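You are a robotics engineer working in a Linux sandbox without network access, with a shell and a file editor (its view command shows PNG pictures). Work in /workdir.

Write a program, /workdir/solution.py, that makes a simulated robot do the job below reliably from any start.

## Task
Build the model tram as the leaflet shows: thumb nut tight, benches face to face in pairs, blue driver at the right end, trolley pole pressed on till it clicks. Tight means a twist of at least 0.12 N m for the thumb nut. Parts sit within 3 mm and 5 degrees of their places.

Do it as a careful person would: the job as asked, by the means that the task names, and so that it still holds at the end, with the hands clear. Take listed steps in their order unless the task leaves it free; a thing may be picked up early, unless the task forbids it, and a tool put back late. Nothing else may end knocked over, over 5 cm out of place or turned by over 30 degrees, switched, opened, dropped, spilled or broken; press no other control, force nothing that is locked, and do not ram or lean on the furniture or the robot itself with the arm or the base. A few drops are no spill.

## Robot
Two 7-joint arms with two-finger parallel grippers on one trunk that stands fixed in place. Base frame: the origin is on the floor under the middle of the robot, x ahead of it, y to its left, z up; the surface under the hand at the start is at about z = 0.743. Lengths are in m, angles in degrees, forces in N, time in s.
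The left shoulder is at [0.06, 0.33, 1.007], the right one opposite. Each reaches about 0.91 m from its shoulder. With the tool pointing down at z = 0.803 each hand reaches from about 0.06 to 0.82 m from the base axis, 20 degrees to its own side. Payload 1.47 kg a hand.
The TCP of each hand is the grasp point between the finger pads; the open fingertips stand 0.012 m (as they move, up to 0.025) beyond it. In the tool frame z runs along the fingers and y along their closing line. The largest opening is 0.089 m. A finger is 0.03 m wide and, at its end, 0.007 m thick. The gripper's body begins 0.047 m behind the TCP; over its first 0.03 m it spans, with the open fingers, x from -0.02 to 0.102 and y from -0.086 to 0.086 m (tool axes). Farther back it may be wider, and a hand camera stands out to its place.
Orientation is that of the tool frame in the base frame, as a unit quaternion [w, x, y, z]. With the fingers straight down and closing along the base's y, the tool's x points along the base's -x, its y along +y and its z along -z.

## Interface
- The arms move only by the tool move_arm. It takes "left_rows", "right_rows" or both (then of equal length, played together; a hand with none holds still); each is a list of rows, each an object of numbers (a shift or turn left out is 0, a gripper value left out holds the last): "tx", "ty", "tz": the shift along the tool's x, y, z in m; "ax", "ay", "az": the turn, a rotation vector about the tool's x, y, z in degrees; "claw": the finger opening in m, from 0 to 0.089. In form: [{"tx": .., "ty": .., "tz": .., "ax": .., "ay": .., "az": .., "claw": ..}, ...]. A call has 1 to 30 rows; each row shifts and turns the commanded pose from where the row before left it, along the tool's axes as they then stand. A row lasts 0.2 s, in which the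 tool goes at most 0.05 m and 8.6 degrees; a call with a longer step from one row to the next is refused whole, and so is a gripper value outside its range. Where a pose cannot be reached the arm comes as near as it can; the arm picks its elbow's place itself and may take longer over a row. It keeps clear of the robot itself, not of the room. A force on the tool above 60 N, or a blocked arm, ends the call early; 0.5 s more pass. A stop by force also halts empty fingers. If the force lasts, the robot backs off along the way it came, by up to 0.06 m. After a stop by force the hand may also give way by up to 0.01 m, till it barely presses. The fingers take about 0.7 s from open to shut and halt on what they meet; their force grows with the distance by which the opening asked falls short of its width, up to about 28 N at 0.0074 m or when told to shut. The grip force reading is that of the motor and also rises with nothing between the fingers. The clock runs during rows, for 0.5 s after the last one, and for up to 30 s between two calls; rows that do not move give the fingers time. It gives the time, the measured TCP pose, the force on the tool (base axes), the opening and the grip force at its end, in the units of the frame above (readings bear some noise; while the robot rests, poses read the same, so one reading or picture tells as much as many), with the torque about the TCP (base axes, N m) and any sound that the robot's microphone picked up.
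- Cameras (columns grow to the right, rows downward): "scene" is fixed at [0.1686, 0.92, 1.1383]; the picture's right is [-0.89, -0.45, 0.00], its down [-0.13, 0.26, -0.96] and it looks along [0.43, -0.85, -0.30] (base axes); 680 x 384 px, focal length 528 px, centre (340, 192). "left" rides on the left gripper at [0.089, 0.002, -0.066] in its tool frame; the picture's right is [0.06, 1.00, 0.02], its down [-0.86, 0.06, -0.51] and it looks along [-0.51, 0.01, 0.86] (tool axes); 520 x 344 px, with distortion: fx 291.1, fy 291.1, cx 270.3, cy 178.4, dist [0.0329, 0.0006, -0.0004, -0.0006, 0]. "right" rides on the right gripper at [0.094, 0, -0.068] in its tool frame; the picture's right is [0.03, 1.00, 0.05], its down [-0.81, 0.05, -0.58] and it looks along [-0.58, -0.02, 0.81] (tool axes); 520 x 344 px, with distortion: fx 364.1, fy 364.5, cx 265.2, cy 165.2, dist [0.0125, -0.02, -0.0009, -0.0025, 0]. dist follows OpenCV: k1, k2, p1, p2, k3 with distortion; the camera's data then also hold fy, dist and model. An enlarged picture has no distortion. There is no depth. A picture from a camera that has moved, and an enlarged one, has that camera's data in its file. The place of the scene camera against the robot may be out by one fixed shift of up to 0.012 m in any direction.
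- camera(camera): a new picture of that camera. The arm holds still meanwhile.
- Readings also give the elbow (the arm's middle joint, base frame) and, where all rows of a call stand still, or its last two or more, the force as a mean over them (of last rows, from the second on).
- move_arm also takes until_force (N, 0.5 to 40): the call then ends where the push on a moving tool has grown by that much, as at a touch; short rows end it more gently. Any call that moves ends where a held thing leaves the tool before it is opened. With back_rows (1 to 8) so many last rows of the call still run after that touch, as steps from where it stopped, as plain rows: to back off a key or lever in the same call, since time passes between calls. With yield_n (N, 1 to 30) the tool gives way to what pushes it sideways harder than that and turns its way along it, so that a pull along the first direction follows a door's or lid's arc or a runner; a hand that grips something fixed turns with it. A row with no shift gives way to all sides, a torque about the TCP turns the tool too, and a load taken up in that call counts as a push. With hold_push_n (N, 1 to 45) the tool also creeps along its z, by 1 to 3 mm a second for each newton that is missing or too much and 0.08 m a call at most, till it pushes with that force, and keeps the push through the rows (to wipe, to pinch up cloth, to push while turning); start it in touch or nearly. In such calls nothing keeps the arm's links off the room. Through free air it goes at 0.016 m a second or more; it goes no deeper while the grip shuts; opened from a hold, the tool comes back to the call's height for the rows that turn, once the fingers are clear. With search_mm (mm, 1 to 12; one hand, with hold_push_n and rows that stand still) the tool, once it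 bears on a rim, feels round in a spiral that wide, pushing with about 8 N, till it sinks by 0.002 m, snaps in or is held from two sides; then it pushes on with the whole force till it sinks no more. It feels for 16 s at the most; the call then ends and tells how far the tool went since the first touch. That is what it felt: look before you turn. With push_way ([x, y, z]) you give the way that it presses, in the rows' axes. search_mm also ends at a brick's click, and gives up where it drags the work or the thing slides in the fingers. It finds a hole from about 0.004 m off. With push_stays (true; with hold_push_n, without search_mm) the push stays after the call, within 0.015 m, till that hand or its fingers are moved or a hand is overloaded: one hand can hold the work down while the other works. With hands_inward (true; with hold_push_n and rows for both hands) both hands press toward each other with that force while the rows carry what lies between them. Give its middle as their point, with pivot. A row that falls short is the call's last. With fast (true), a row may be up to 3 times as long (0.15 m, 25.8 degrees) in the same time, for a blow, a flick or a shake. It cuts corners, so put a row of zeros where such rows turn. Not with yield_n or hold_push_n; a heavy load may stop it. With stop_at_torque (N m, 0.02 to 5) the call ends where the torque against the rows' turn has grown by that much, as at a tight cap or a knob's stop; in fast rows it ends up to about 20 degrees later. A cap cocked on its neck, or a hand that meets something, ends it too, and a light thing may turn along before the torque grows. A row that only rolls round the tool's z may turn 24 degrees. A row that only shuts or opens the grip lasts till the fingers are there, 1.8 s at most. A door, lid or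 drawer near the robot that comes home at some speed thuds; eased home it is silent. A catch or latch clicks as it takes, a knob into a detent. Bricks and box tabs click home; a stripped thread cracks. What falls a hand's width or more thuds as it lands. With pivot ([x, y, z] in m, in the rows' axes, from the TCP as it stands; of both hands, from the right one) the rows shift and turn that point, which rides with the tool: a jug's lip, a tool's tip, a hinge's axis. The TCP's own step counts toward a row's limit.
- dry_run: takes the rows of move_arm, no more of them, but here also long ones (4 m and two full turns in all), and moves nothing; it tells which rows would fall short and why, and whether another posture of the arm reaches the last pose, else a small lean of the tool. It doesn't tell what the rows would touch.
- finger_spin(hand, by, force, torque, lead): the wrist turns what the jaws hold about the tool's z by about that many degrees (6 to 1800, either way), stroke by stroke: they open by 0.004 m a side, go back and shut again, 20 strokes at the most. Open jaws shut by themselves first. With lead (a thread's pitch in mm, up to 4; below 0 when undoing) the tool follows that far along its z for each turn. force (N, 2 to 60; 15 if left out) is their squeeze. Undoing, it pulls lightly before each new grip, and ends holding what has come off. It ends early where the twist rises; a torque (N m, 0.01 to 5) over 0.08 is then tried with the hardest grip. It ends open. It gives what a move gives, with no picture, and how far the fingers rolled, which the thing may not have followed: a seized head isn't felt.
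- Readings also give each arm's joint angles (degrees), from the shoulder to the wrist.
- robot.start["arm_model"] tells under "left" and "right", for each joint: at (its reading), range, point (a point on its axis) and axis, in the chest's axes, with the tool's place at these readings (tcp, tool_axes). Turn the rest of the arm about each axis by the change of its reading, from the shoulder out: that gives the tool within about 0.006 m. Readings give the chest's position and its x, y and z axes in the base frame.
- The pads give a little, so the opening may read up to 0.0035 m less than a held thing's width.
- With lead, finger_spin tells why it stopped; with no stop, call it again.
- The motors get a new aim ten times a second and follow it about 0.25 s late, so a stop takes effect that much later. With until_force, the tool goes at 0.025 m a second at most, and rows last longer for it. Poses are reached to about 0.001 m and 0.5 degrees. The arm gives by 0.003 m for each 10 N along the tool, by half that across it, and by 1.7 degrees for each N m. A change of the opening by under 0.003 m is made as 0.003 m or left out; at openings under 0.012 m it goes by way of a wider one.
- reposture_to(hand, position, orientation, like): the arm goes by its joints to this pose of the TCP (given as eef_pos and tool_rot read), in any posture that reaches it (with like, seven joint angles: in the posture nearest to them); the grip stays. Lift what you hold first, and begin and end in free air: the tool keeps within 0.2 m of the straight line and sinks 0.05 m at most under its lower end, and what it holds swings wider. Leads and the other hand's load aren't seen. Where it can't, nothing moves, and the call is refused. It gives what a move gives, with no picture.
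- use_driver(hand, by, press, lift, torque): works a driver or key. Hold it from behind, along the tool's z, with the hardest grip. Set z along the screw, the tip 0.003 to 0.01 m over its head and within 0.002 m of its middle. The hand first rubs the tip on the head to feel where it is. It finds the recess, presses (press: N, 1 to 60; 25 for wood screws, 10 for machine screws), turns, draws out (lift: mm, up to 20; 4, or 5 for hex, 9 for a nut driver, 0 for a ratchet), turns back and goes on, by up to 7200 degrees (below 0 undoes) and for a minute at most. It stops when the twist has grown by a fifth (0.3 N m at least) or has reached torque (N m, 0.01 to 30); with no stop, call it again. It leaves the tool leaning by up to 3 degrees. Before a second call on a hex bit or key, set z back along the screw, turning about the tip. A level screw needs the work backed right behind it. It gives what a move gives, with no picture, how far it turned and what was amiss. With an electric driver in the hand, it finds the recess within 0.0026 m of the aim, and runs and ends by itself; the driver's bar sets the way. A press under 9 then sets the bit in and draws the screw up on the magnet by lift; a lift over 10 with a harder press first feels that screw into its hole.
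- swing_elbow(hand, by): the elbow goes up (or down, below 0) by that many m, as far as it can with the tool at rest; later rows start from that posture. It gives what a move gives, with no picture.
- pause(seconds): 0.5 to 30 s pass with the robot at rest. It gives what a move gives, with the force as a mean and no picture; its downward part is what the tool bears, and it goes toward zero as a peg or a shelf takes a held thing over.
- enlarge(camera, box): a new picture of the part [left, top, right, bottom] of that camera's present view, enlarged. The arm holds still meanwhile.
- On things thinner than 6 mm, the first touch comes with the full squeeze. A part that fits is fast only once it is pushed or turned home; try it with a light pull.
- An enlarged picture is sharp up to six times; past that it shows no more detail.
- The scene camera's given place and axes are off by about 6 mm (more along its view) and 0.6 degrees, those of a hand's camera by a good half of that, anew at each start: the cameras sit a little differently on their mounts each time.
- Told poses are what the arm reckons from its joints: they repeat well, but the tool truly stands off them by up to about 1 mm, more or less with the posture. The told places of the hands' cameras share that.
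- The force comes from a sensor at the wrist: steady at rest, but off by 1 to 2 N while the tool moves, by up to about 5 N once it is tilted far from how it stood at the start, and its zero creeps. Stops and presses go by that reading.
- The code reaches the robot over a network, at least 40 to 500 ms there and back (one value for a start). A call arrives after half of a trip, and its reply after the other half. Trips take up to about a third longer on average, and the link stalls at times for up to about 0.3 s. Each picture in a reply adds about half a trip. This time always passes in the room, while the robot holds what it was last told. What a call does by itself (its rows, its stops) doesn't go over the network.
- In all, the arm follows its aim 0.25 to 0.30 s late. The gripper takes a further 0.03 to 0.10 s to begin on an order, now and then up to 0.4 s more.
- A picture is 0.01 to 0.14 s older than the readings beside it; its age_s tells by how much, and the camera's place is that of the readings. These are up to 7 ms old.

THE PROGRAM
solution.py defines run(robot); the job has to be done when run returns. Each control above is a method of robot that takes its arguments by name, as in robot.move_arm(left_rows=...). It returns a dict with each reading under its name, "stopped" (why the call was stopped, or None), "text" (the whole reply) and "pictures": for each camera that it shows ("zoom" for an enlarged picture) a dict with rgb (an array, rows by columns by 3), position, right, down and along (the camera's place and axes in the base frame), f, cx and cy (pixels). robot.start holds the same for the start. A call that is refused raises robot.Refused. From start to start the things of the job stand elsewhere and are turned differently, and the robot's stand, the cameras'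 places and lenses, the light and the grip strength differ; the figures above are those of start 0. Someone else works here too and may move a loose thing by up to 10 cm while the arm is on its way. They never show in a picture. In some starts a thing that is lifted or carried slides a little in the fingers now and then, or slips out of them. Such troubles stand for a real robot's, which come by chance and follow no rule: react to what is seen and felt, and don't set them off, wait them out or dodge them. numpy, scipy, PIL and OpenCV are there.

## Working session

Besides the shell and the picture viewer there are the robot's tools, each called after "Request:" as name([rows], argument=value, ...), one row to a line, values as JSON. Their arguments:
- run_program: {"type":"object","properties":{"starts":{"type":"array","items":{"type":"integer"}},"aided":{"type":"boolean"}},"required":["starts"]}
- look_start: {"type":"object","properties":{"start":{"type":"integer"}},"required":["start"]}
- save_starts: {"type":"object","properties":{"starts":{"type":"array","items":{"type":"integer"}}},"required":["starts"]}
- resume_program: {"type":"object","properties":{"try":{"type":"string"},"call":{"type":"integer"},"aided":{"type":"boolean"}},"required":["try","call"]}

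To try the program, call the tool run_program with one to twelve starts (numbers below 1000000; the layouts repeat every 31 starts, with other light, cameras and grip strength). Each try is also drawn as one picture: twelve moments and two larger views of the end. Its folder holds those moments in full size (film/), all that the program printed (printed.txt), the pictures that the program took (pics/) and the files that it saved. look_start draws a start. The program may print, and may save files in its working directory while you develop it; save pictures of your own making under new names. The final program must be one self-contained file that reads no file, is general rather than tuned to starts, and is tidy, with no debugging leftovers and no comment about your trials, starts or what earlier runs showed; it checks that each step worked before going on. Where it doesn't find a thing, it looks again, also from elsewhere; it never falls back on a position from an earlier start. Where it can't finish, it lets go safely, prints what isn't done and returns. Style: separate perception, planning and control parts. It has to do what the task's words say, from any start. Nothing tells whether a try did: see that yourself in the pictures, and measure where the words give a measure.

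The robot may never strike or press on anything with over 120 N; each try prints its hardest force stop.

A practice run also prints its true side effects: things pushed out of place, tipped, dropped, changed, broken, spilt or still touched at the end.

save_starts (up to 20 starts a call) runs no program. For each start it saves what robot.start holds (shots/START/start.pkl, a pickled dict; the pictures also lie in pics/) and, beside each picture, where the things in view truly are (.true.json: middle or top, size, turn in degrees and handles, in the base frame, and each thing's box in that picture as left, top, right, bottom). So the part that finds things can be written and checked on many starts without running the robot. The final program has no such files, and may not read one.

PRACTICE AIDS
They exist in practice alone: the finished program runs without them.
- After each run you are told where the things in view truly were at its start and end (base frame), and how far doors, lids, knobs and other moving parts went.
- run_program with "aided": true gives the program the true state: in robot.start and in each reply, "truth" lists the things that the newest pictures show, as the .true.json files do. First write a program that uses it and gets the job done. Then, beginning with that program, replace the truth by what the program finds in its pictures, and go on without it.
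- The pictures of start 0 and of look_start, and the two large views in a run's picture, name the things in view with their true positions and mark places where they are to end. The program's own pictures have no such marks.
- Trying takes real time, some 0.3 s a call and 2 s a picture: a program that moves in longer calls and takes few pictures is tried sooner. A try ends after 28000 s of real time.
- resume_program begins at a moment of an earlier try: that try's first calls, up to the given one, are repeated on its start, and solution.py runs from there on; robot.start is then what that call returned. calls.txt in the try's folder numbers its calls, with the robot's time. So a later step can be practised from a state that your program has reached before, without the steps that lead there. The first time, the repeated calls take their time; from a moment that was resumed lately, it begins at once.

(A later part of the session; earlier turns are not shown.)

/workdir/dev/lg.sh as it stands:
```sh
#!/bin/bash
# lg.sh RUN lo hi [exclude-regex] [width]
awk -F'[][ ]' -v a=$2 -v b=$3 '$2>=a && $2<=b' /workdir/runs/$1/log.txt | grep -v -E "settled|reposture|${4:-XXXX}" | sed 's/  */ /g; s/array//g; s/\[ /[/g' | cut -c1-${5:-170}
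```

Request:
run_program(starts=[93,94,95,101,103,104,106,107,109,110,29,20], aided=true)

```text
start 93: the program ran to its end; ended at 2259 s after 1347 calls; force stops 0; side effects: none; picture: runs/046_start93/film.png
truly, at the start (base frame, m): cobbled plinth middle [0.716, -0.049, 0.775], turned -1.0 degrees; wheelset middle [0.514, 0.362, 0.754], turned -136.0 degrees; wheelset middle [0.527, -0.206, 0.754], turned -142.0 degrees; tram truck middle [0.543, 0.275, 0.756], turned -3.0 degrees; tram floor middle [0.513, 0.029, 0.747], turned -101.0 degrees; tram bench middle [0.803, -0.204, 0.758], turned -159.0 degrees; tram bench middle [0.67, 0.502, 0.758], turned -87.0 degrees; tram bench middle [0.453, -0.384, 0.758], turned -178.0 degrees; driver figure middle [0.451, -0.299, 0.763], turned 8.0 degrees; passenger figure middle [0.497, -0.113, 0.763], turned 60.0 degrees; tram side middle [0.67, 0.334, 0.775], turned -96.0 degrees; tram side middle [0.714, 0.329, 0.775], turned 84.0 degrees; tram cab middle [0.851, -0.334, 0.771], turned -18.0 degrees; tram cab middle [0.62, -0.392, 0.771], turned 81.0 degrees; tram roof middle [0.879, 0.365, 0.759], turned -7.0 degrees; destination box middle [0.69, -0.439, 0.752], turned 66.0 degrees
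truly, at the end (base frame, m): cobbled plinth middle [0.641, 0.043, 0.775], turned 74.0 degrees; wheelset middle [0.631, 0.012, 0.771], turned -107.0 degrees; wheelset middle [0.65, 0.073, 0.771], turned -107.0 degrees; tram truck middle [0.64, 0.043, 0.78], turned 73.0 degrees; tram floor middle [0.64, 0.043, 0.791], turned -107.0 degrees; tram bench middle [0.633, 0.02, 0.805], turned -107.0 degrees; tram bench middle [0.655, 0.094, 0.805], turned -107.0 degrees; tram bench middle [0.647, 0.066, 0.805], turned 73.0 degrees; driver figure middle [0.662, 0.113, 0.81], turned 118.0 degrees; passenger figure middle [0.619, -0.027, 0.81], turned -43.0 degrees; tram side middle [0.62, 0.049, 0.818], turned -107.0 degrees; tram side middle [0.66, 0.036, 0.818], turned 73.0 degrees; tram cab middle [0.612, -0.048, 0.818], turned -107.0 degrees; tram cab middle [0.668, 0.134, 0.818], turned 73.0 degrees; tram roof middle [0.64, 0.042, 0.856], turned 73.0 degrees; destination box middle [0.612, -0.048, 0.857], turned -107.0 degrees
Setback: the truck slipped out of the fingers
Setback: the bench slipped out of the fingers
Setback: the bench slipped out of the fingers
Setback: the bench is not where it was
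Setback: the bench is not where it was
Setback: the driver slipped out of the fingers
Setback: the right arm has no way to its goal
The tram is built.

start 94: the program ran to its end; ended at 677 s after 380 calls; force stops 0; side effects: none; picture: runs/046_start94/film.png
truly, at the start (base frame, m): cobbled plinth middle [0.738, -0.174, 0.767], turned -98.0 degrees; wheelset middle [0.707, -0.585, 0.746], turned 94.0 degrees; wheelset middle [0.704, 0.384, 0.746], turned -79.0 degrees; tram truck middle [0.556, 0.065, 0.748], turned 177.0 degrees; tram floor middle [0.577, -0.11, 0.739], turned -89.0 degrees; tram bench middle [0.502, -0.304, 0.75], turned 2.0 degrees; tram bench middle [0.545, -0.32, 0.75], turned 129.0 degrees; tram bench middle [0.55, -0.463, 0.75], turned 143.0 degrees; tram bench middle [0.505, -0.458, 0.75], turned 151.0 degrees; driver figure middle [0.675, -0.342, 0.755], turned 127.0 degrees; passenger figure middle [0.481, -0.347, 0.755], turned -70.0 degrees; tram side middle [0.673, 0.178, 0.767], turned -97.0 degrees; tram side middle [0.717, 0.173, 0.767], turned 83.0 degrees; tram cab middle [0.618, -0.364, 0.763], turned -86.0 degrees; tram cab middle [0.562, -0.544, 0.763], turned 121.0 degrees; tram roof middle [0.882, 0.251, 0.751], turned 148.0 degrees
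truly, at the end (base frame, m): cobbled plinth middle [0.738, -0.174, 0.767], turned -98.0 degrees; wheelset middle [0.707, -0.585, 0.746], turned 94.0 degrees; wheelset middle [0.704, 0.384, 0.746], turned -79.0 degrees; tram truck middle [0.556, 0.065, 0.748], turned 177.0 degrees; tram floor middle [0.604, -0.109, 0.739], turned -89.0 degrees; tram bench middle [0.502, -0.304, 0.75], turned 2.0 degrees; tram bench middle [0.545, -0.32, 0.75], turned 129.0 degrees; tram bench middle [0.55, -0.463, 0.75], turned 143.0 degrees; tram bench middle [0.505, -0.458, 0.75], turned 151.0 degrees; driver figure middle [0.675, -0.342, 0.755], turned 127.0 degrees; passenger figure middle [0.481, -0.347, 0.755], turned -70.0 degrees; tram side middle [0.673, 0.178, 0.767], turned -97.0 degrees; tram side middle [0.717, 0.173, 0.767], turned 83.0 degrees; tram cab middle [0.618, -0.364, 0.763], turned -86.0 degrees; tram cab middle [0.562, -0.544, 0.763], turned 121.0 degrees; tram roof middle [0.882, 0.251, 0.751], turned 148.0 degrees
Setback: the left arm has no way to its goal
Setback: the left arm has no way to its goal
Setback: the left arm has no way to its goal
Setback: the left arm has no way to its goal
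Setback: the left arm has no way to its goal
Setback: the left arm has no way to its goal
Setback: the left arm has no way to its goal
Setback: the left arm has no way to its goal
Setback: the left arm has no way to its goal
Setback: the left arm has no way to its goal
Setback: the left arm has no way to its goal
Setback: the left arm has no way to its goal
Setback: the right arm has no way to its goal
Setback: the right arm has no way to its goal
Setback: the right arm has no way to its goal
Setback: the fingers did not close on the floor
Setback: the right arm has no way to its goal
Setback: the right arm has no way to its goal
Setback: the right arm has no way to its goal
Setback: the right arm has no way to its goal
Setback: the right arm has no way to its goal
Setback: the right arm has no way to its goal
Setback: the left arm has no way to its goal
Setback: the left arm has no way to its goal
Setback: the left arm has no way to its goal
Setback: the left arm has no way to its goal
Setback: the left arm has no way to its goal
Setback: the left arm has no way to its goal
Setback: the fingers did not close on the floor
Giving up: a step keeps failing
Not done: left wheelset, right wheelset, truck, floor, thumb nut, bench 1, bench 2, bench 3, bench 4, driver, passenger, near side, far side, right cab, left cab, roof, right destination box, left destination box, trolley pole, pressing the trolley pole on

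start 95: the program did not end by itself; ended at 489 s after 279 calls; force stops 1, the hardest at 72 N; side effects: none; picture: runs/046_start95/film.png
truly, at the start (base frame, m): cobbled plinth middle [0.646, 0.052, 0.768], turned 126.0 degrees; wheelset middle [0.346, 0.359, 0.747], turned -34.0 degrees; wheelset middle [0.528, -0.208, 0.747], turned -83.0 degrees; tram truck middle [0.381, 0.205, 0.749], turned 96.0 degrees; tram floor middle [0.469, -0.01, 0.74], turned -92.0 degrees; tram bench middle [0.616, -0.132, 0.751], turned -180.0 degrees; tram bench middle [0.442, -0.297, 0.751], turned -147.0 degrees; tram bench middle [0.73, -0.196, 0.751], turned -140.0 degrees; tram bench middle [0.462, -0.441, 0.751], turned -156.0 degrees; driver figure middle [0.462, -0.166, 0.756], turned 82.0 degrees; passenger figure middle [0.416, -0.332, 0.756], turned 112.0 degrees; tram side middle [0.515, 0.268, 0.768], turned -59.0 degrees; tram side middle [0.552, 0.291, 0.768], turned 121.0 degrees; tram cab middle [0.385, -0.492, 0.764], turned 170.0 degrees; tram cab middle [0.651, -0.19, 0.764], turned 149.0 degrees; tram roof middle [0.779, 0.364, 0.752], turned -63.0 degrees
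truly, at the end (base frame, m): cobbled plinth middle [0.6, 0.02, 0.768], turned 96.0 degrees; wheelset middle [0.346, 0.359, 0.747], turned -34.0 degrees; wheelset middle [0.528, -0.208, 0.747], turned -83.0 degrees; tram truck middle [0.381, 0.205, 0.749], turned 96.0 degrees; tram floor middle [0.469, -0.01, 0.74], turned -92.0 degrees; tram bench middle [0.561, -0.281, 0.751], turned -120.0 degrees; tram bench middle [0.442, -0.297, 0.751], turned -147.0 degrees; tram bench middle [0.73, -0.196, 0.751], turned -140.0 degrees; tram bench middle [0.462, -0.441, 0.751], turned -156.0 degrees; driver figure middle [0.462, -0.166, 0.756], turned 82.0 degrees; passenger figure middle [0.416, -0.332, 0.756], turned 112.0 degrees; tram side middle [0.515, 0.268, 0.768], turned -59.0 degrees; tram side middle [0.552, 0.291, 0.768], turned 121.0 degrees; tram cab middle [0.385, -0.492, 0.764], turned 170.0 degrees; tram cab middle [0.651, -0.19, 0.764], turned 149.0 degrees; tram roof middle [0.779, 0.364, 0.752], turned -63.0 degrees
Setback: the right arm fell short
Setback: the right arm fell short
Setback: the right arm fell short
Setback: the right arm fell short
Setback: the right arm was stopped: stopped in row 4 (right hand): the force on the tool passed its limit at 72 N (the readings are from after the stop); the commanded pose is now the measured one
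Setback: the right arm fell short
Setback: the right arm fell short

start 101: the program ran to its end; ended at 2482 s after 1340 calls; force stops 0; side effects: none; picture: runs/046_start101/film.png
truly, at the start (base frame, m): cobbled plinth middle [0.59, -0.205, 0.763], turned 158.0 degrees; wheelset middle [0.396, 0.449, 0.742], turned -43.0 degrees; wheelset middle [0.597, -0.314, 0.742], turned -90.0 degrees; tram truck middle [0.731, 0.101, 0.744], turned 148.0 degrees; tram floor middle [0.389, -0.026, 0.735], turned 87.0 degrees; tram bench middle [0.392, -0.346, 0.745], turned 85.0 degrees; tram bench middle [0.347, -0.272, 0.745], turned -10.0 degrees; tram bench middle [0.566, 0.406, 0.745], turned 13.0 degrees; tram bench middle [0.321, -0.437, 0.745], turned -2.0 degrees; driver figure middle [0.389, -0.235, 0.751], turned -39.0 degrees; passenger figure middle [0.494, -0.303, 0.751], turned 163.0 degrees; tram side middle [0.509, 0.247, 0.763], turned -86.0 degrees; tram side middle [0.553, 0.249, 0.763], turned 94.0 degrees; tram cab middle [0.694, -0.044, 0.759], turned 103.0 degrees; tram cab middle [0.427, -0.485, 0.759], turned -60.0 degrees; tram roof middle [0.73, 0.246, 0.746], turned -27.0 degrees
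truly, at the end (base frame, m): cobbled plinth middle [0.56, -0.034, 0.763], turned 83.0 degrees; tram truck middle [0.56, -0.034, 0.768], turned -97.0 degrees; tram floor middle [0.56, -0.034, 0.779], turned -97.0 degrees; tram bench middle [0.564, -0.01, 0.792], turned 83.0 degrees; tram bench middle [0.554, -0.087, 0.792], turned 83.0 degrees; tram bench middle [0.557, -0.057, 0.792], turned -97.0 degrees; tram bench middle [0.567, 0.02, 0.792], turned -97.0 degrees; driver figure middle [0.57, 0.04, 0.797], turned 25.0 degrees; passenger figure middle [0.551, -0.106, 0.797], turned 78.0 degrees; tram side middle [0.54, -0.031, 0.806], turned -97.0 degrees; tram side middle [0.582, -0.036, 0.806], turned 83.0 degrees; tram cab middle [0.573, 0.061, 0.806], turned 83.0 degrees; tram cab middle [0.549, -0.128, 0.806], turned -97.0 degrees; tram roof middle [0.56, -0.034, 0.843], turned 83.0 degrees; destination box middle [0.572, 0.059, 0.844], turned 82.0 degrees; destination box middle [0.549, -0.127, 0.844], turned 83.0 degrees
Setback: the wheelset slipped out of the fingers
Setback: the floor slipped out of the fingers
Setback: the nut slipped out of the fingers
Setback: the bench slipped out of the fingers
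Setback: the passenger slipped out of the fingers
Setback: the cab slipped out of the fingers
Setback: the left arm fell short
Setback: the left arm fell short
Setback: the cab slipped out of the fingers
Setback: the cab is not where it was
Setback: the cab is not where it was
Setback: the trolley pole points aside
The tram is built.

start 103: the program ran to its end; ended at 2127 s after 1236 calls; force stops 0; side effects: none; picture: runs/046_start103/film.png
truly, at the start (base frame, m): cobbled plinth middle [0.666, 0.202, 0.762], turned 152.0 degrees; wheelset middle [0.4, 0.547, 0.741], turned -131.0 degrees; wheelset middle [0.449, 0.426, 0.741], turned -53.0 degrees; tram truck middle [0.525, 0.414, 0.743], turned 92.0 degrees; tram floor middle [0.462, 0.149, 0.734], turned -90.0 degrees; tram bench middle [0.557, -0.045, 0.745], turned -112.0 degrees; tram bench middle [0.583, -0.218, 0.745], turned 21.0 degrees; tram bench middle [0.498, -0.099, 0.745], turned 50.0 degrees; tram bench middle [0.689, -0.068, 0.745], turned -143.0 degrees; driver figure middle [0.537, -0.188, 0.75], turned 57.0 degrees; passenger figure middle [0.474, -0.166, 0.75], turned -28.0 degrees; tram side middle [0.586, 0.482, 0.762], turned -82.0 degrees; tram side middle [0.63, 0.488, 0.762], turned 98.0 degrees; tram cab middle [0.634, -0.171, 0.758], turned 127.0 degrees; tram cab middle [0.664, -0.013, 0.758], turned 75.0 degrees; tram roof middle [0.717, 0.478, 0.746], turned 93.0 degrees
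truly, at the end (base frame, m): cobbled plinth middle [0.599, 0.181, 0.762], turned 92.0 degrees; wheelset middle [0.599, 0.213, 0.758], turned -88.0 degrees; tram truck middle [0.6, 0.182, 0.767], turned 92.0 degrees; tram floor middle [0.6, 0.181, 0.778], turned -88.0 degrees; tram bench middle [0.605, 0.157, 0.795], turned -88.0 degrees; tram bench middle [0.604, 0.206, 0.795], turned 92.0 degrees; tram bench middle [0.606, 0.127, 0.795], turned 92.0 degrees; tram bench middle [0.603, 0.235, 0.795], turned -89.0 degrees; driver figure middle [0.598, 0.256, 0.797], turned -155.0 degrees; passenger figure middle [0.601, 0.107, 0.797], turned -132.0 degrees; tram side middle [0.625, 0.182, 0.805], turned 92.0 degrees; tram side middle [0.592, 0.181, 0.802], turned -88.0 degrees; tram cab middle [0.602, 0.086, 0.805], turned -89.0 degrees; tram cab middle [0.597, 0.277, 0.805], turned 92.0 degrees; tram roof middle [0.601, 0.182, 0.843], turned -88.0 degrees; destination box middle [0.603, 0.087, 0.844], turned 92.0 degrees
Setback: the wheelset slipped out of the fingers
Setback: the bench is not where it was
Setback: the driver slipped out of the fingers
Setback: the roof slipped out of the fingers
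Setback: the box slipped out of the fingers
The tram is built.

start 104: the program ran to its end; ended at 656 s after 395 calls; force stops 0; side effects: none; picture: runs/046_start104/film.png
truly, at the start (base frame, m): cobbled plinth middle [0.661, -0.146, 0.768], turned 98.0 degrees; wheelset middle [0.365, -0.242, 0.747], turned -113.0 degrees; wheelset middle [0.521, -0.374, 0.747], turned 23.0 degrees; tram truck middle [0.53, -0.07, 0.749], turned 114.0 degrees; tram floor middle [0.435, -0.044, 0.74], turned -94.0 degrees; tram bench middle [0.595, 0.1, 0.75], turned 85.0 degrees; tram bench middle [0.835, -0.314, 0.75], turned -3.0 degrees; tram bench middle [0.514, 0.399, 0.75], turned 129.0 degrees; tram bench middle [0.433, -0.268, 0.75], turned -36.0 degrees; driver figure middle [0.499, -0.528, 0.756], turned -61.0 degrees; passenger figure middle [0.421, -0.196, 0.756], turned 29.0 degrees; tram side middle [0.525, 0.206, 0.768], turned -94.0 degrees; tram side middle [0.569, 0.203, 0.768], turned 86.0 degrees; tram cab middle [0.532, -0.435, 0.764], turned 134.0 degrees; tram cab middle [0.484, -0.287, 0.764], turned -47.0 degrees; tram roof middle [0.679, 0.12, 0.751], turned -102.0 degrees
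truly, at the end (base frame, m): cobbled plinth middle [0.661, -0.146, 0.768], turned 98.0 degrees; wheelset middle [0.666, -0.177, 0.764], turned -82.0 degrees; wheelset middle [0.658, -0.113, 0.764], turned 98.0 degrees; tram truck middle [0.661, -0.145, 0.773], turned 98.0 degrees; tram floor middle [0.597, -0.168, 0.75], turned -82.0 degrees; tram bench middle [0.595, 0.1, 0.75], turned 85.0 degrees; tram bench middle [0.835, -0.314, 0.75], turned -3.0 degrees; tram bench middle [0.514, 0.399, 0.75], turned 129.0 degrees; tram bench middle [0.433, -0.268, 0.75], turned -36.0 degrees; driver figure middle [0.499, -0.528, 0.756], turned -61.0 degrees; passenger figure middle [0.421, -0.196, 0.756], turned 29.0 degrees; tram side middle [0.525, 0.206, 0.768], turned -94.0 degrees; tram side middle [0.569, 0.203, 0.768], turned 86.0 degrees; tram cab middle [0.532, -0.435, 0.764], turned 134.0 degrees; tram cab middle [0.484, -0.287, 0.764], turned -47.0 degrees; tram roof middle [0.679, 0.12, 0.751], turned -102.0 degrees
Setback: the floor slipped out of the fingers
Setback: there is no way to get at the floor
Setback: there is no way to get at the floor
Setback: there is no way to get at the floor
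Giving up: a step keeps failing
Not done: floor, thumb nut, bench 1, bench 2, bench 3, bench 4, driver, passenger, near side, far side, right cab, left cab, roof, right destination box, left destination box, trolley pole, pressing the trolley pole on

start 106: the program ran to its end; ended at 2830 s after 1389 calls; force stops 0; side effects: none; picture: runs/046_start106/film.png
truly, at the start (base frame, m): cobbled plinth middle [0.598, -0.014, 0.766], turned -25.0 degrees; wheelset middle [0.505, -0.311, 0.745], turned 159.0 degrees; wheelset middle [0.534, 0.503, 0.745], turned -13.0 degrees; tram truck middle [0.406, 0.209, 0.747], turned -121.0 degrees; tram floor middle [0.378, 0.011, 0.738], turned -86.0 degrees; tram bench middle [0.38, -0.194, 0.748], turned -175.0 degrees; tram bench middle [0.386, -0.272, 0.748], turned -24.0 degrees; tram bench middle [0.518, 0.384, 0.748], turned -106.0 degrees; tram bench middle [0.491, -0.439, 0.748], turned -101.0 degrees; driver figure middle [0.538, -0.159, 0.754], turned -49.0 degrees; passenger figure middle [0.399, -0.393, 0.754], turned 158.0 degrees; tram side middle [0.497, 0.245, 0.766], turned -97.0 degrees; tram side middle [0.54, 0.24, 0.766], turned 83.0 degrees; tram cab middle [0.533, -0.233, 0.762], turned 174.0 degrees; tram cab middle [0.679, -0.213, 0.762], turned 150.0 degrees; tram roof middle [0.67, 0.223, 0.749], turned 55.0 degrees
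truly, at the end (base frame, m): cobbled plinth middle [0.577, -0.035, 0.766], turned -101.0 degrees; tram truck middle [0.577, -0.034, 0.771], turned 80.0 degrees; tram floor middle [0.577, -0.034, 0.782], turned -100.0 degrees; tram bench middle [0.586, 0.019, 0.795], turned -101.0 degrees; tram bench middle [0.582, -0.011, 0.795], turned 80.0 degrees; driver figure middle [0.563, -0.107, 0.801], turned -152.0 degrees; tram side middle [0.557, -0.03, 0.809], turned -100.0 degrees; tram side middle [0.597, -0.038, 0.809], turned 80.0 degrees; tram cab middle [0.595, 0.059, 0.809], turned 80.0 degrees; tram cab middle [0.56, -0.128, 0.809], turned -101.0 degrees; tram roof middle [0.577, -0.033, 0.846], turned -100.0 degrees; destination box middle [0.561, -0.126, 0.847], turned -100.0 degrees; destination box middle [0.594, 0.059, 0.847], turned -100.0 degrees; trolley pole middle [0.582, -0.008, 0.879], turned -100.0 degrees; wall holder middle [0.518, 0.242, 0.738], turned -97.0 degrees; pole rest middle [0.665, -0.293, 0.742], turned -140.0 degrees
Setback: the right arm fell short
Setback: the wheelset slipped out of the fingers
Setback: the floor slipped out of the fingers
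Setback: the model is not where it was
Setback: the bench 1 slid too far in the fingers
Setback: the bench slipped out of the fingers
Setback: the bench slipped out of the fingers
Setback: the bench slipped out of the fingers
Setback: the passenger slipped out of the fingers
The tram is built.

start 107: the program ran to its end; ended at 2817 s after 1740 calls; force stops 0; side effects: tram base on the floor; tram wheels0 on the floor; tram wheels1 on the floor; tram truck on the floor; tram bench0 on the floor; tram bench1 on the floor; picture: runs/046_start107/film.png
truly, at the start (base frame, m): cobbled plinth middle [0.531, 0.093, 0.774], turned 88.0 degrees; wheelset middle [0.41, 0.218, 0.753], turned -79.0 degrees; wheelset middle [0.342, 0.412, 0.753], turned -174.0 degrees; tram truck middle [0.38, 0.302, 0.755], turned -146.0 degrees; tram floor middle [0.42, 0.061, 0.746], turned 89.0 degrees; tram bench middle [0.5, -0.227, 0.756], turned 110.0 degrees; tram bench middle [0.713, 0.054, 0.756], turned 179.0 degrees; tram bench middle [0.463, -0.303, 0.756], turned -162.0 degrees; tram bench middle [0.418, -0.315, 0.756], turned 54.0 degrees; driver figure middle [0.497, -0.154, 0.761], turned -89.0 degrees; passenger figure middle [0.469, -0.086, 0.761], turned 36.0 degrees; tram side middle [0.473, 0.369, 0.774], turned -88.0 degrees; tram side middle [0.517, 0.37, 0.774], turned 92.0 degrees; tram cab middle [0.782, -0.221, 0.77], turned -149.0 degrees; tram cab middle [0.738, -0.08, 0.77], turned 31.0 degrees; tram roof middle [0.79, 0.441, 0.757], turned -131.0 degrees
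truly, at the end (base frame, m): 
Setback: the wheelset slipped out of the fingers
Setback: the wheelset slipped out of the fingers
Setback: the nut is not where it was
Setback: the bench slipped out of the fingers
Setback: the bench slipped out of the fingers
Setback: the side slipped out of the fingers
Setback: the model cannot be found
Setback: the model cannot be found
Setback: the model is not where it was
Setback: the model cannot be found
Setback: the model cannot be found
Setback: the model is not where it was
Setback: the model cannot be found
Setback: the model cannot be found
Setback: the model is not where it was
Setback: the model cannot be found
Setback: the model cannot be found
Setback: the model is not where it was
Setback: the model cannot be found
Setback: the model cannot be found
Setback: the model is not where it was
Setback: the model cannot be found
Setback: the model cannot be found
Setback: the model is not where it was
Setback: the model cannot be found
Setback: the model cannot be found
Setback: the model is not where it was
Setback: the model cannot be found
Setback: the model cannot be found
Setback: the model is not where it was
Setback: the model cannot be found
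Setback: the model cannot be found
Setback: the model is not where it was
Setback: the model cannot be found
Setback: the model cannot be found
Setback: the model is not where it was
Setback: the model cannot be found
Setback: the model cannot be found
Setback: the model is not where it was
Setback: the model cannot be found
Setback: the model cannot be found
Setback: the model is not where it was
Setback: the model cannot be found
Setback: the model cannot be found
Setback: the right arm has no way to its goal
Giving up: a step keeps failing
Not done: near side, far side, right cab, left cab, roof, right destination box, left destination box, trolley pole, pressing the trolley pole on

start 109: the program ran to its end; ended at 2066 s after 1019 calls; force stops 0; side effects: none; picture: runs/046_start109/film.png
truly, at the start (base frame, m): cobbled plinth middle [0.647, 0.106, 0.775], turned 125.0 degrees; wheelset middle [0.399, 0.023, 0.754], turned 42.0 degrees; wheelset middle [0.373, 0.13, 0.754], turned 108.0 degrees; tram truck middle [0.385, 0.311, 0.756], turned -68.0 degrees; tram floor middle [0.474, 0.02, 0.747], turned 100.0 degrees; tram bench middle [0.544, -0.119, 0.757], turned -163.0 degrees; tram bench middle [0.513, -0.243, 0.757], turned -120.0 degrees; tram bench middle [0.496, -0.294, 0.757], turned 40.0 degrees; tram bench middle [0.49, -0.399, 0.757], turned -116.0 degrees; driver figure middle [0.386, -0.222, 0.763], turned -72.0 degrees; passenger figure middle [0.467, -0.209, 0.763], turned 178.0 degrees; tram side middle [0.538, 0.4, 0.775], turned -87.0 degrees; tram side middle [0.582, 0.402, 0.775], turned 93.0 degrees; tram cab middle [0.395, -0.075, 0.771], turned -7.0 degrees; tram cab middle [0.716, -0.123, 0.771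], turned 17.0 degrees; tram roof middle [0.765, 0.503, 0.758], turned -72.0 degrees
truly, at the end (base frame, m): cobbled plinth middle [0.604, 0.034, 0.775], turned 109.0 degrees; tram truck middle [0.605, 0.034, 0.78], turned 109.0 degrees; tram floor middle [0.605, 0.034, 0.791], turned 109.0 degrees; tram bench middle [0.613, 0.011, 0.804], turned -71.0 degrees; tram bench middle [0.588, 0.085, 0.804], turned -71.0 degrees; tram bench middle [0.597, 0.056, 0.804], turned 109.0 degrees; tram bench middle [0.623, -0.017, 0.804], turned 109.0 degrees; driver figure middle [0.581, 0.098, 0.81], turned 13.0 degrees; tram side middle [0.675, 0.053, 0.754], turned 109.0 degrees; tram side middle [0.486, 0.154, 0.754], turned -78.0 degrees; tram cab middle [0.395, -0.075, 0.771], turned -7.0 degrees; tram cab middle [0.716, -0.123, 0.771], turned 17.0 degrees; tram roof middle [0.765, 0.503, 0.758], turned -72.0 degrees; destination box middle [0.514, 0.217, 0.751], turned 0.0 degrees; destination box middle [0.79, -0.32, 0.751], turned 30.0 degrees; thumb nut middle [0.604, 0.034, 0.801], turned -121.0 degrees
Setback: the wheelset is not where it was
Setback: the nut lies a little differently
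Setback: the passenger slipped out of the fingers
Setback: the fingers did not close on the passenger
Setback: the fingers did not close on the passenger
Setback: the side slipped out of the fingers
Setback: there is no way to get at the side
Setback: there is no way to get at the side
Setback: there is no way to get at the side
Giving up: a step keeps failing
Not done: far side, right cab, left cab, roof, right destination box, left destination box, trolley pole, pressing the trolley pole on

start 110: the program ran to its end; ended at 2580 s after 1378 calls; force stops 0; side effects: none; picture: runs/046_start110/film.png
truly, at the start (base frame, m): cobbled plinth middle [0.605, 0.105, 0.771], turned -89.0 degrees; wheelset middle [0.544, 0.577, 0.75], turned 107.0 degrees; wheelset middle [0.456, -0.32, 0.75], turned -82.0 degrees; tram truck middle [0.392, 0.367, 0.752], turned 108.0 degrees; tram floor middle [0.424, 0.072, 0.743], turned -106.0 degrees; tram bench middle [0.495, -0.206, 0.754], turned -20.0 degrees; tram bench middle [0.461, -0.139, 0.754], turned -23.0 degrees; tram bench middle [0.62, 0.516, 0.754], turned 129.0 degrees; tram bench middle [0.406, -0.233, 0.754], turned 46.0 degrees; driver figure middle [0.462, -0.059, 0.759], turned 147.0 degrees; passenger figure middle [0.39, -0.082, 0.759], turned -122.0 degrees; tram side middle [0.482, 0.353, 0.771], turned -103.0 degrees; tram side middle [0.524, 0.343, 0.771], turned 77.0 degrees; tram cab middle [0.705, 0.089, 0.767], turned -115.0 degrees; tram cab middle [0.445, -0.258, 0.767], turned -4.0 degrees; tram roof middle [0.84, 0.343, 0.755], turned -177.0 degrees
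truly, at the end (base frame, m): cobbled plinth middle [0.604, 0.113, 0.771], turned -89.0 degrees; wheelset middle [0.604, 0.145, 0.767], turned -89.0 degrees; tram truck middle [0.604, 0.113, 0.776], turned 91.0 degrees; tram floor middle [0.604, 0.113, 0.787], turned -89.0 degrees; tram bench middle [0.605, 0.089, 0.801], turned -89.0 degrees; tram bench middle [0.604, 0.136, 0.801], turned 91.0 degrees; tram bench middle [0.604, 0.166, 0.801], turned -89.0 degrees; tram bench middle [0.605, 0.059, 0.801], turned 91.0 degrees; driver figure middle [0.604, 0.039, 0.806], turned 82.0 degrees; tram side middle [0.583, 0.113, 0.814], turned -89.0 degrees; tram side middle [0.625, 0.114, 0.814], turned 91.0 degrees; tram cab middle [0.603, 0.208, 0.814], turned 91.0 degrees; tram cab middle [0.605, 0.018, 0.814], turned -89.0 degrees; tram roof middle [0.605, 0.112, 0.852], turned 91.0 degrees; destination box middle [0.604, 0.206, 0.853], turned -89.0 degrees; destination box middle [0.606, 0.018, 0.853], turned 90.0 degrees
Setback: the truck slipped out of the fingers
Setback: the fingers did not close on the nut
Setback: the nut slipped out of the fingers
Setback: the bench slipped out of the fingers
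Setback: the bench 2 met something above its place
Setback: the driver slipped out of the fingers
Setback: the side slipped out of the fingers
The tram is built.

start 29: the program ran to its end; ended at 4127 s after 2136 calls; force stops 0; side effects: none; picture: runs/046_start29/film.png
truly, at the start (base frame, m): cobbled plinth middle [0.736, 0.001, 0.768], turned 2.0 degrees; wheelset middle [0.564, -0.211, 0.747], turned 125.0 degrees; wheelset middle [0.703, 0.466, 0.747], turned 22.0 degrees; tram truck middle [0.526, 0.14, 0.749], turned 157.0 degrees; tram floor middle [0.497, -0.027, 0.74], turned 77.0 degrees; tram bench middle [0.757, -0.262, 0.751], turned -36.0 degrees; tram bench middle [0.688, -0.115, 0.751], turned 10.0 degrees; tram bench middle [0.542, -0.35, 0.751], turned 7.0 degrees; tram bench middle [0.5, -0.251, 0.751], turned 63.0 degrees; driver figure middle [0.684, 0.384, 0.756], turned -10.0 degrees; passenger figure middle [0.503, -0.176, 0.756], turned 26.0 degrees; tram side middle [0.651, 0.179, 0.768], turned -69.0 degrees; tram side middle [0.692, 0.195, 0.768], turned 111.0 degrees; tram cab middle [0.824, -0.188, 0.764], turned 88.0 degrees; tram cab middle [0.6, -0.287, 0.764], turned -32.0 degrees; tram roof middle [0.921, 0.293, 0.752], turned 85.0 degrees
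truly, at the end (base frame, m): cobbled plinth middle [0.661, -0.083, 0.768], turned -74.0 degrees; wheelset middle [0.652, -0.053, 0.764], turned -74.0 degrees; wheelset middle [0.67, -0.114, 0.764], turned 106.0 degrees; tram truck middle [0.66, -0.084, 0.773], turned 105.0 degrees; tram floor middle [0.66, -0.084, 0.784], turned -75.0 degrees; tram bench middle [0.675, -0.136, 0.798], turned 105.0 degrees; tram bench middle [0.645, -0.032, 0.798], turned -75.0 degrees; tram bench middle [0.654, -0.061, 0.798], turned 106.0 degrees; tram bench middle [0.666, -0.107, 0.798], turned -75.0 degrees; driver figure middle [0.679, -0.155, 0.803], turned 4.0 degrees; passenger figure middle [0.64, -0.012, 0.803], turned 96.0 degrees; tram side middle [0.64, -0.089, 0.811], turned -75.0 degrees; tram side middle [0.68, -0.079, 0.811], turned 105.0 degrees; tram cab middle [0.635, 0.008, 0.811], turned 105.0 degrees; tram cab middle [0.685, -0.176, 0.811], turned -75.0 degrees; tram roof middle [0.921, 0.293, 0.752], turned 85.0 degrees
Setback: the truck slipped out of the fingers
Setback: the nut slipped out of the fingers
Setback: the bench slipped out of the fingers
Setback: the cab slipped out of the fingers
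Setback: no roof can be found
Setback: the roof is not where it was
Setback: no roof can be found
Setback: no roof can be found
Giving up: a step keeps failing
Not done: roof, right destination box, left destination box, trolley pole, pressing the trolley pole on

start 20: the program ran to its end; ended at 3339 s after 1797 calls; force stops 0; side effects: none; picture: runs/046_start20/film.png
truly, at the start (base frame, m): cobbled plinth middle [0.673, 0.034, 0.764], turned -77.0 degrees; wheelset middle [0.476, -0.351, 0.743], turned -172.0 degrees; wheelset middle [0.438, 0.583, 0.743], turned -161.0 degrees; tram truck middle [0.407, 0.326, 0.745], turned 159.0 degrees; tram floor middle [0.459, 0.148, 0.736], turned -80.0 degrees; tram bench middle [0.477, -0.101, 0.746], turned 30.0 degrees; tram bench middle [0.419, -0.227, 0.746], turned 3.0 degrees; tram bench middle [0.637, -0.19, 0.746], turned 88.0 degrees; tram bench middle [0.563, -0.247, 0.746], turned 176.0 degrees; driver figure middle [0.63, -0.369, 0.752], turned 159.0 degrees; passenger figure middle [0.54, -0.101, 0.752], turned 1.0 degrees; tram side middle [0.495, 0.396, 0.764], turned -79.0 degrees; tram side middle [0.538, 0.404, 0.764], turned 101.0 degrees; tram cab middle [0.468, -0.024, 0.76], turned -81.0 degrees; tram cab middle [0.578, -0.177, 0.76], turned -157.0 degrees; tram roof middle [0.728, 0.415, 0.747], turned 102.0 degrees
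truly, at the end (base frame, m): cobbled plinth middle [0.637, 0.056, 0.764], turned -108.0 degrees; wheelset middle [0.646, 0.087, 0.76], turned -108.0 degrees; tram truck middle [0.637, 0.056, 0.769], turned 72.0 degrees; tram floor middle [0.637, 0.057, 0.78], turned -108.0 degrees; tram bench middle [0.653, 0.108, 0.793], turned -108.0 degrees; tram bench middle [0.645, 0.08, 0.793], turned 72.0 degrees; tram bench middle [0.629, 0.034, 0.793], turned -108.0 degrees; tram bench middle [0.62, 0.005, 0.793], turned 72.0 degrees; driver figure middle [0.614, -0.014, 0.799], turned 41.0 degrees; passenger figure middle [0.66, 0.127, 0.799], turned 55.0 degrees; tram side middle [0.617, 0.064, 0.807], turned -108.0 degrees; tram side middle [0.657, 0.05, 0.807], turned 72.0 degrees; tram cab middle [0.607, -0.034, 0.807], turned -108.0 degrees; tram cab middle [0.667, 0.147, 0.807], turned 72.0 degrees; tram roof middle [0.637, 0.056, 0.844], turned -108.0 degrees; destination box middle [0.666, 0.146, 0.845], turned -108.0 degrees
Setback: the wheelset slipped out of the fingers
Setback: the wheelset is not where it was
Setback: the truck slipped out of the fingers
Setback: the floor slipped out of the fingers
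Setback: the fingers did not close on the floor
Setback: the right arm has no way to its goal
Setback: the floor slipped out of the fingers
Setback: the nut slipped out of the fingers
Setback: the bench slipped out of the fingers
Setback: the bench slipped out of the fingers
Setback: the side is not where it was
Setback: the side slipped out of the fingers
Setback: the fingers did not close on the side
Setback: the near side slid too far in the fingers
Setback: the fingers did not close on the side
Setback: the cab slipped out of the fingers
Setback: the box slipped out of the fingers
The tram is built.
```

```bash
cd /workdir; python3 dev/sl.py 046_start107 | cut -c1-900 | head -12; n=$(grep -E "DROPPED side" runs/046_start107/log.txt | sed 's/^\[\([0-9]*\).*/\1/'); dev/lg.sh 046_start107 $((n-16)) $((n+25)) '' 200 | head -30
```

```text
046_start107  |189 L:wheel DROP lost pin- pin- pin- pin- pin- pin- pin |306 L:wheel-mv15 pin |338 L:wheel pin- pin- pin- pin- pin- pin- pin- pin- pin |510 L:wheel DROP lost pin- pin- pin- pin- pin- pin |610 L:wheel-mv0 |628 L:wheel |653 L:truck |674 L:floor |697 L:nut
  [701] SETBACK the nut is not where it was 1
 pin |722 L:nut 11 12 12 6 p14 6 sk0.07 |824 R:bench |852 R:bench |877 R:bench DROP lost pin |915 L:bench |943 R:bench-mv29 DROP lost pin |990 R:bench-mv29 pin |1023 R:bench |1049 L:drive |1077 L:passe |1111 L:side thud lost thud
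  [1144] SETBACK the model cannot be found 2
  [1154] SETBACK the model cannot be found 3
 |1161 L:side
  [1173] SETBACK the model is not where it was 1
  [1192] SETBACK the model cannot be found 2
  [1202] SETBACK the model cannot be found 3
 |1206 L:side
  [1219] SETBACK the model is not where it was 1
  [1238] SETBACK the model cannot be found 2
```

View /workdir/runs/046_start107/film.png

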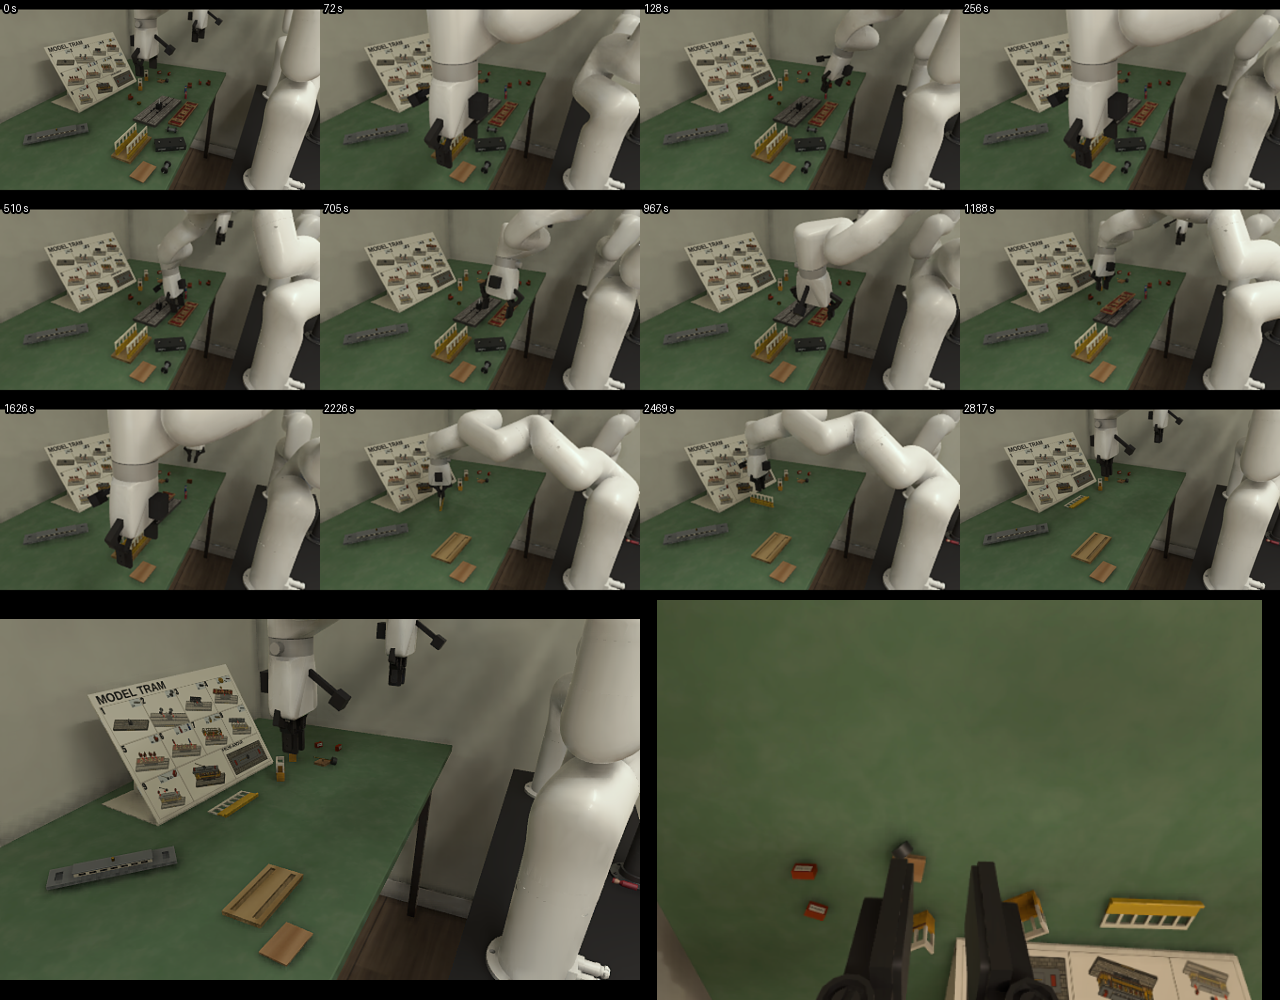

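```bash
cd /workdir; dev/lg.sh 046_start107 1104 1140 '' 330; grep -E "^\[11(1|2|3)[0-9] .*reposture" runs/046_start107/log.txt | sed 's/  */ /g'; sed -n 1118,1134p runs/046_start107/calls.txt | tr '\n' ';'
```

```text
[1108 1810s] fit _fit_or_forget side q=0.79 n=854 [-0.38 -0.93 -0.3 0. -0. 0.07]
[1108 1810s] mark side 0.025226
[1108 1810s] fit _read_mark side q=0.80 n=853 [0.2 -0.04 -0.2 0. -0. -0.04]
[1111 1812s] fit _fit_or_forget side q=0.66 n=981 [5.88 -3.78 0.16 -0. 0. -0.27]
[1111 1812s] mark side 0.7057648
[1111 1812s] fit _read_mark side q=0.67 n=969 [-0.17 0.1 0.15 -0. 0. 0. ]
[1111 1812s] PLAN near side left side [476. 367. 770.] cost 0.0 w4 lean 0 up [0. -0. 1.] seat
[1117 1824s] fit _fit_or_forget side q=0.95 n=349 [-3.39 3. 0.01 0. 0. 0.27]
[1121 1831s] grasp 3.9/4 [0.43 0. 0.76 0. 0.25 0. ] [0.2 -0.9 -0.7]
[1126 1840s] fit check_load side q=0.84 n=313 [0.4 -0.55 -0.1 -0.17 0.06 0.13]
[1126 1840s] fit check_load side q=0.86 n=303 [0.74 -0.62 -2.63 -0.16 -0.42 0.2 ]
[1126 1840s] fit line_up floor q=0.76 n=391 [-0.6 0.49 0.16 0. 0. -0.05]
[1129 1844s] fit check_load side q=0.82 n=317 [0.45 -0.36 -0.01 0.3 0.37 0.04]
[1129 1844s] fit check_load side q=0.84 n=315 [0.37 -0.39 0.13 0.38 -0.18 0.04]
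[1129 1844s] fit line_up floor q=0.74 n=311 [0.17 0.18 -0.08 -0. -0. 0.03]
[1131 1849s] felt True 1.27 above goal; xy [-0.08 0.24] F [0.9 -0.7 -0.4]
[1132 1852s] < move_arm heard: thud, thud, thud, thud | stopped in row 16 (left hand): the held thing left the tool; the commanded pose is now the measured one
[1132 1852s] SETBACK the side slipped out of the fingers 1
[1133 1854s] < move_arm heard: thud, thud, thud, thud
1118 1825.8 s move_arm;1119 1828.2 s move_arm;1120 1829.5 s move_arm;1121 1830.7 s move_arm;1122 1832.1 s move_arm;1123 1832.2 s dry_run;1124 1836.6 s move_arm;1125 1839.8 s move_arm;1126 1839.9 s enlarge;1127 1841.7 s move_arm;1128 1844.5 s move_arm;1129 1844.6 s enlarge;1130 1846.2 s move_arm;1131 1848.7 s move_arm;1132 1852.5 s move_arm;1133 1853.9 s move_arm;1134 1854.0 s dry_run;
```

```bash
cd /workdir; python3 dev/sl.py 046_start103 | cut -c1-1200; dev/lg.sh 046_start103 900 1240 'fit _fit_or|fit check_load|note|pushed' 150 | head -50
```

```text
046_start103  |140 L:plint-mv0 |157 L:wheel DROP lost pin |193 L:wheel |218 R:wheel-mv45 pin |255 L:wheel |283 L:truck-mv0 |300 L:truck |322 L:floor |343 L:nut 7 p14 7 sk-0.32 |428 L:bench |455 L:bench
  [459] SETBACK the bench is not where it was 1
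 pin |484 L:bench |511 R:bench-mv0 |532 L:bench |560 R:bench-mv0 |581 L:bench |609 L:drive DROP lost pin |649 R:drive-mv0 |668 L:drive-mv60 pin |710 L:drive |738 L:passe |773 L:side |798 L:side |821 L:cab |846 R:cab |880 L:roof thud DROP lost pin |922 L:roof 5 5 5 5 5 5 |969 R:box-mv0 DROP lost pin |1012 R:box-mv0 |1029 L:box |1057 R:box-mv16 pin |1096 L:box pin |1141 L:pole-mv21 |1161 R:pole-hand sw-0.9 sw-0.6 3 sw-0.3 snap p1
  [1236] END real 2366 cpu 207 elbow -0.441

[922 1574s] PIN roof [416. 180. 746.] 12 (([415., 181., 746.]), ([-0., -0., 1.])) 0.72
[922 1574s] PLAN roof left roof [415. 181. 746.] cost 0.0 w56 lean 0 up [-0. -0. 1.] seat
[930 1590s] grasp 56.1/56 [-0.42 0. 0.28 0. 0.12 0. ] [0.1 0.9 3.5]
[935 1599s] fit line_up floor q=0.65 n=330 [-0.49 0.19 -0.26 0. -0. 0.11]
[938 1604s] fit line_up floor q=0.00 n=0 [0. 0. 0. -0. 0. 0.]
[941 1609s] felt True 10.13 above goal; xy [-0.08 0.31] F [0.7 0.5 1.6]
[941 1609s] HEIGHT roof 5.14 F [0.7 0.5 1.6] T [-0.06 0.08 0. ] off [0.24 0.01 5.14]
[945 1615s] felt True 9.73 above goal; xy [0.21 -0.45] F [0.9 0.4 1.8]
[945 1615s] HEIGHT roof 4.74 F [0.9 0.4 1.8] T [-0.13 0.1 0.01] off [-0.82 -0. 4.74]
[949 1621s] felt True 9.63 above goal; xy [0.58 -0.26] F [0.3 0.4 0.7]
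[949 1621s] HEIGHT roof 4.63 F [0.3 0.4 0.7] T [-0.07 0.05 0. ] off [-0.21 -1.13 4.63]
[953 1627s] felt True 9.93 above goal; xy [0.15 -0.64] F [0.6 0.4 1.6]
[953 1627s] HEIGHT roof 4.94 F [0.6 0.4 1.6] T [-0.09 0.06 0.02] off [-0.24 0.57 4.94]
[957 1633s] felt True 9.93 above goal; xy [0.54 -0.5 ] F [0.5 0.5 1.6]
[957 1633s] HEIGHT roof 4.93 F [0.5 0.5 1.6] T [-0.12 0.06 0.02] off [-1.4 -0.68 4.93]
[959 1634s] fit line_up floor q=0.00 n=0 [0. 0. 0. -0. 0. 0.]
[962 1640s] felt True 9.92 above goal; xy [0.4 -0.17] F [0.5 0.5 1.5]
[962 1640s] HEIGHT roof 4.92 F [0.5 0.5 1.5] T [-0.11 0.05 0.02] off [0.73 -1. 4.92]
[966 1647s] felt True 5.52 above goal; xy [0.58 -0.1 ] F [0.6 0.9 2.4]
[966 1647s] HEIGHT roof 0.52 F [0.6 0.9 2.4] T [0. 0. 0.] off [-0.33 0.41 0.52]
[969 1650s] fit _is_seated floor q=0.00 n=0 [0. 0. 0. -0. 0. 0.]
[969 1650s] fit <genexpr> roof q=0.87 n=540 [0.4 0.38 0.56 0. -0. 0.38]
[969 1650s] fit <genexpr> roof q=0.88 n=551 [0.25 0.78 1.58 0.68 0.31 0.57]
[969 1650s] PLAN right destination box right box [531. -223. 739.] cost 6.4 w12 lean 0 up [0. -0. 1.] [640. -40. 731.] [0. 0. 1.] to 0
[980 1678s] grasp 12.1/12 [-0.45 0. 0.34 -0. 0.45 0. ] [-0.6 -0.1 -0.4]
[984 1686s] DROPPED box [644. -38. 771.] 10 10
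[984 1686s] SETBACK the box slipped out of the fingers 1
[1012 1729s] PIN box [640. -42. 740.] 23 (([639., -43., 737.]), ([-1. , 0. , -0.01])) 0.87
[1012 1729s] PLAN right destination box right box [544. -316. 739.] cost 7.8 w12 lean 0 up [-0. 0. 1.] [600. -120. 731.] [0. 0. 1.] to 0
[1021 1752s] grasp 12.1/12 [0.22 0. 0.62 -0. -0.34 0. ] [-0.5 -0.9 -0.6]
[1027 1763s] felt True 4.69 above goal; xy [0.27 0.05] F [-0.5 -0.5 -0.2]
[1029 1766s] PLAN right destination box left box [600. -120. 739.] cost 0.4 w26 lean 0 up [0. 0. 1.] seat
[1040 1788s] grasp 26.0/26 [-0.11 0. 0.09 0. -0.08 0. ] [0.2 0.4 1.4]
[1046 1798s] fit line_up roof q=0.83 n=495 [-0.23 1.04 0.04 -0. -0. -0.13]
[1050 1802s] fit line_up roof q=0.91 n=516 [-0.24 0.05 -0.1 -0. -0. 0. ]
[1052 1806s] felt True 6.00 above goal; xy [0.2 0.64] F [0.1 0.7 1.3]
[1053 1812s] slipped in: F [0.1 0.4 1. ] at [-0.61 0.21 2.67]
[1054 1814s] felt True 4.27 above goal; xy [0.88 -0.63] F [0.3 0.4 1.3]
[1054 1814s] HEIGHT right destination box -0.73 F [0.3 0.4 1.3] T [-0.03 0.02 -0.01] off [-0.95 -0.88 -0.73]
[1057 1817s] fit _is_seated roof q=0.68 n=332 [0.49 0.29 -0.88 0. 0. -0.35]
[1057 1817s] fit <genexpr> box q=0.96 n=443 [-0.02 -0.26 0.88 -0. -0. 0.5 ]
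[1057 1817s] fit <genexpr> box q=0.97 n=445 [-0. -0.13 1.12 -0.35 -0.22 0.69]
[1057 1817s] PLAN left destination box right box [639. -43. 737.] cost 16.0 w26 lean 16 up [-1. 0. -0.] [640. -40. 733.] [-0.3 -0. 0.9] to 55
[1071 1844s] grasp 26.0/26 [0.16 0. 1.19 0. -0.18 0. ] [-0.5 -0.5 0. ]
[1081 1863s] felt True 4.75 above goal; xy [0.28 -0.56] F [-0.6 -0.7 -0.2]
[1096 1883s] PIN box [640. -38. 740.] 12 (([640., -44., 739.]), ([-0., -0., 1.])) 0.93
[1096 1883s] PLAN left destination box left box [640. -44. 739.] cost 0.0 w26 lean 0 up [-0. -0. 1.] seat
[1107 1906s] grasp 26.0/26 [-0.13 0. 0.42 0. 0.08 0. ] [0.1 0.5 1.4]
[1112 1912s] fit line_up roof q=0.91 n=473 [0.31 0.22 0.07 -0. 0. 0.24]
[1116 1916s] fit line_up roof q=0.78 n=279 [0.08 0. 0.03 -0. -0. 0.01]
```

```bash
cd /workdir; dev/lg.sh 046_start103 880 899 '' 150; cd dev; K=0.75 python3 rv.py 046_start103 876-880 894-902 935-938
```

```text
[880 1508s] fit _is_seated floor q=0.78 n=341 [-0.21 0.17 -0.1 0. -0. -0.24]
[880 1508s] fit <genexpr> cab q=0.79 n=826 [-0.04 0.18 -0.67 0. -0. 0.01]
[880 1508s] fit <genexpr> cab q=0.84 n=828 [-0.01 0.24 -0.54 0.57 -0.2 -0.03]
[880 1508s] PLAN roof left roof [716. 477. 746.] cost 0.0 w56 lean 0 up [-0. 0. 1.] seat
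[890 1525s] fit _fit_or_forget roof q=0.95 n=538 [0.29 1.25 -0.04 -0. -0. 0.02]
[894 1533s] grasp 56.1/56 [-0.44 0. 1.01 0. 0.07 0. ] [0.5 0.5 0.9]
[898 1542s] < move_arm heard: thud
[898 1542s] DROPPED roof [540. 180. 876.] 13 14
[898 1542s] SETBACK the roof slipped out of the fingers 1
```

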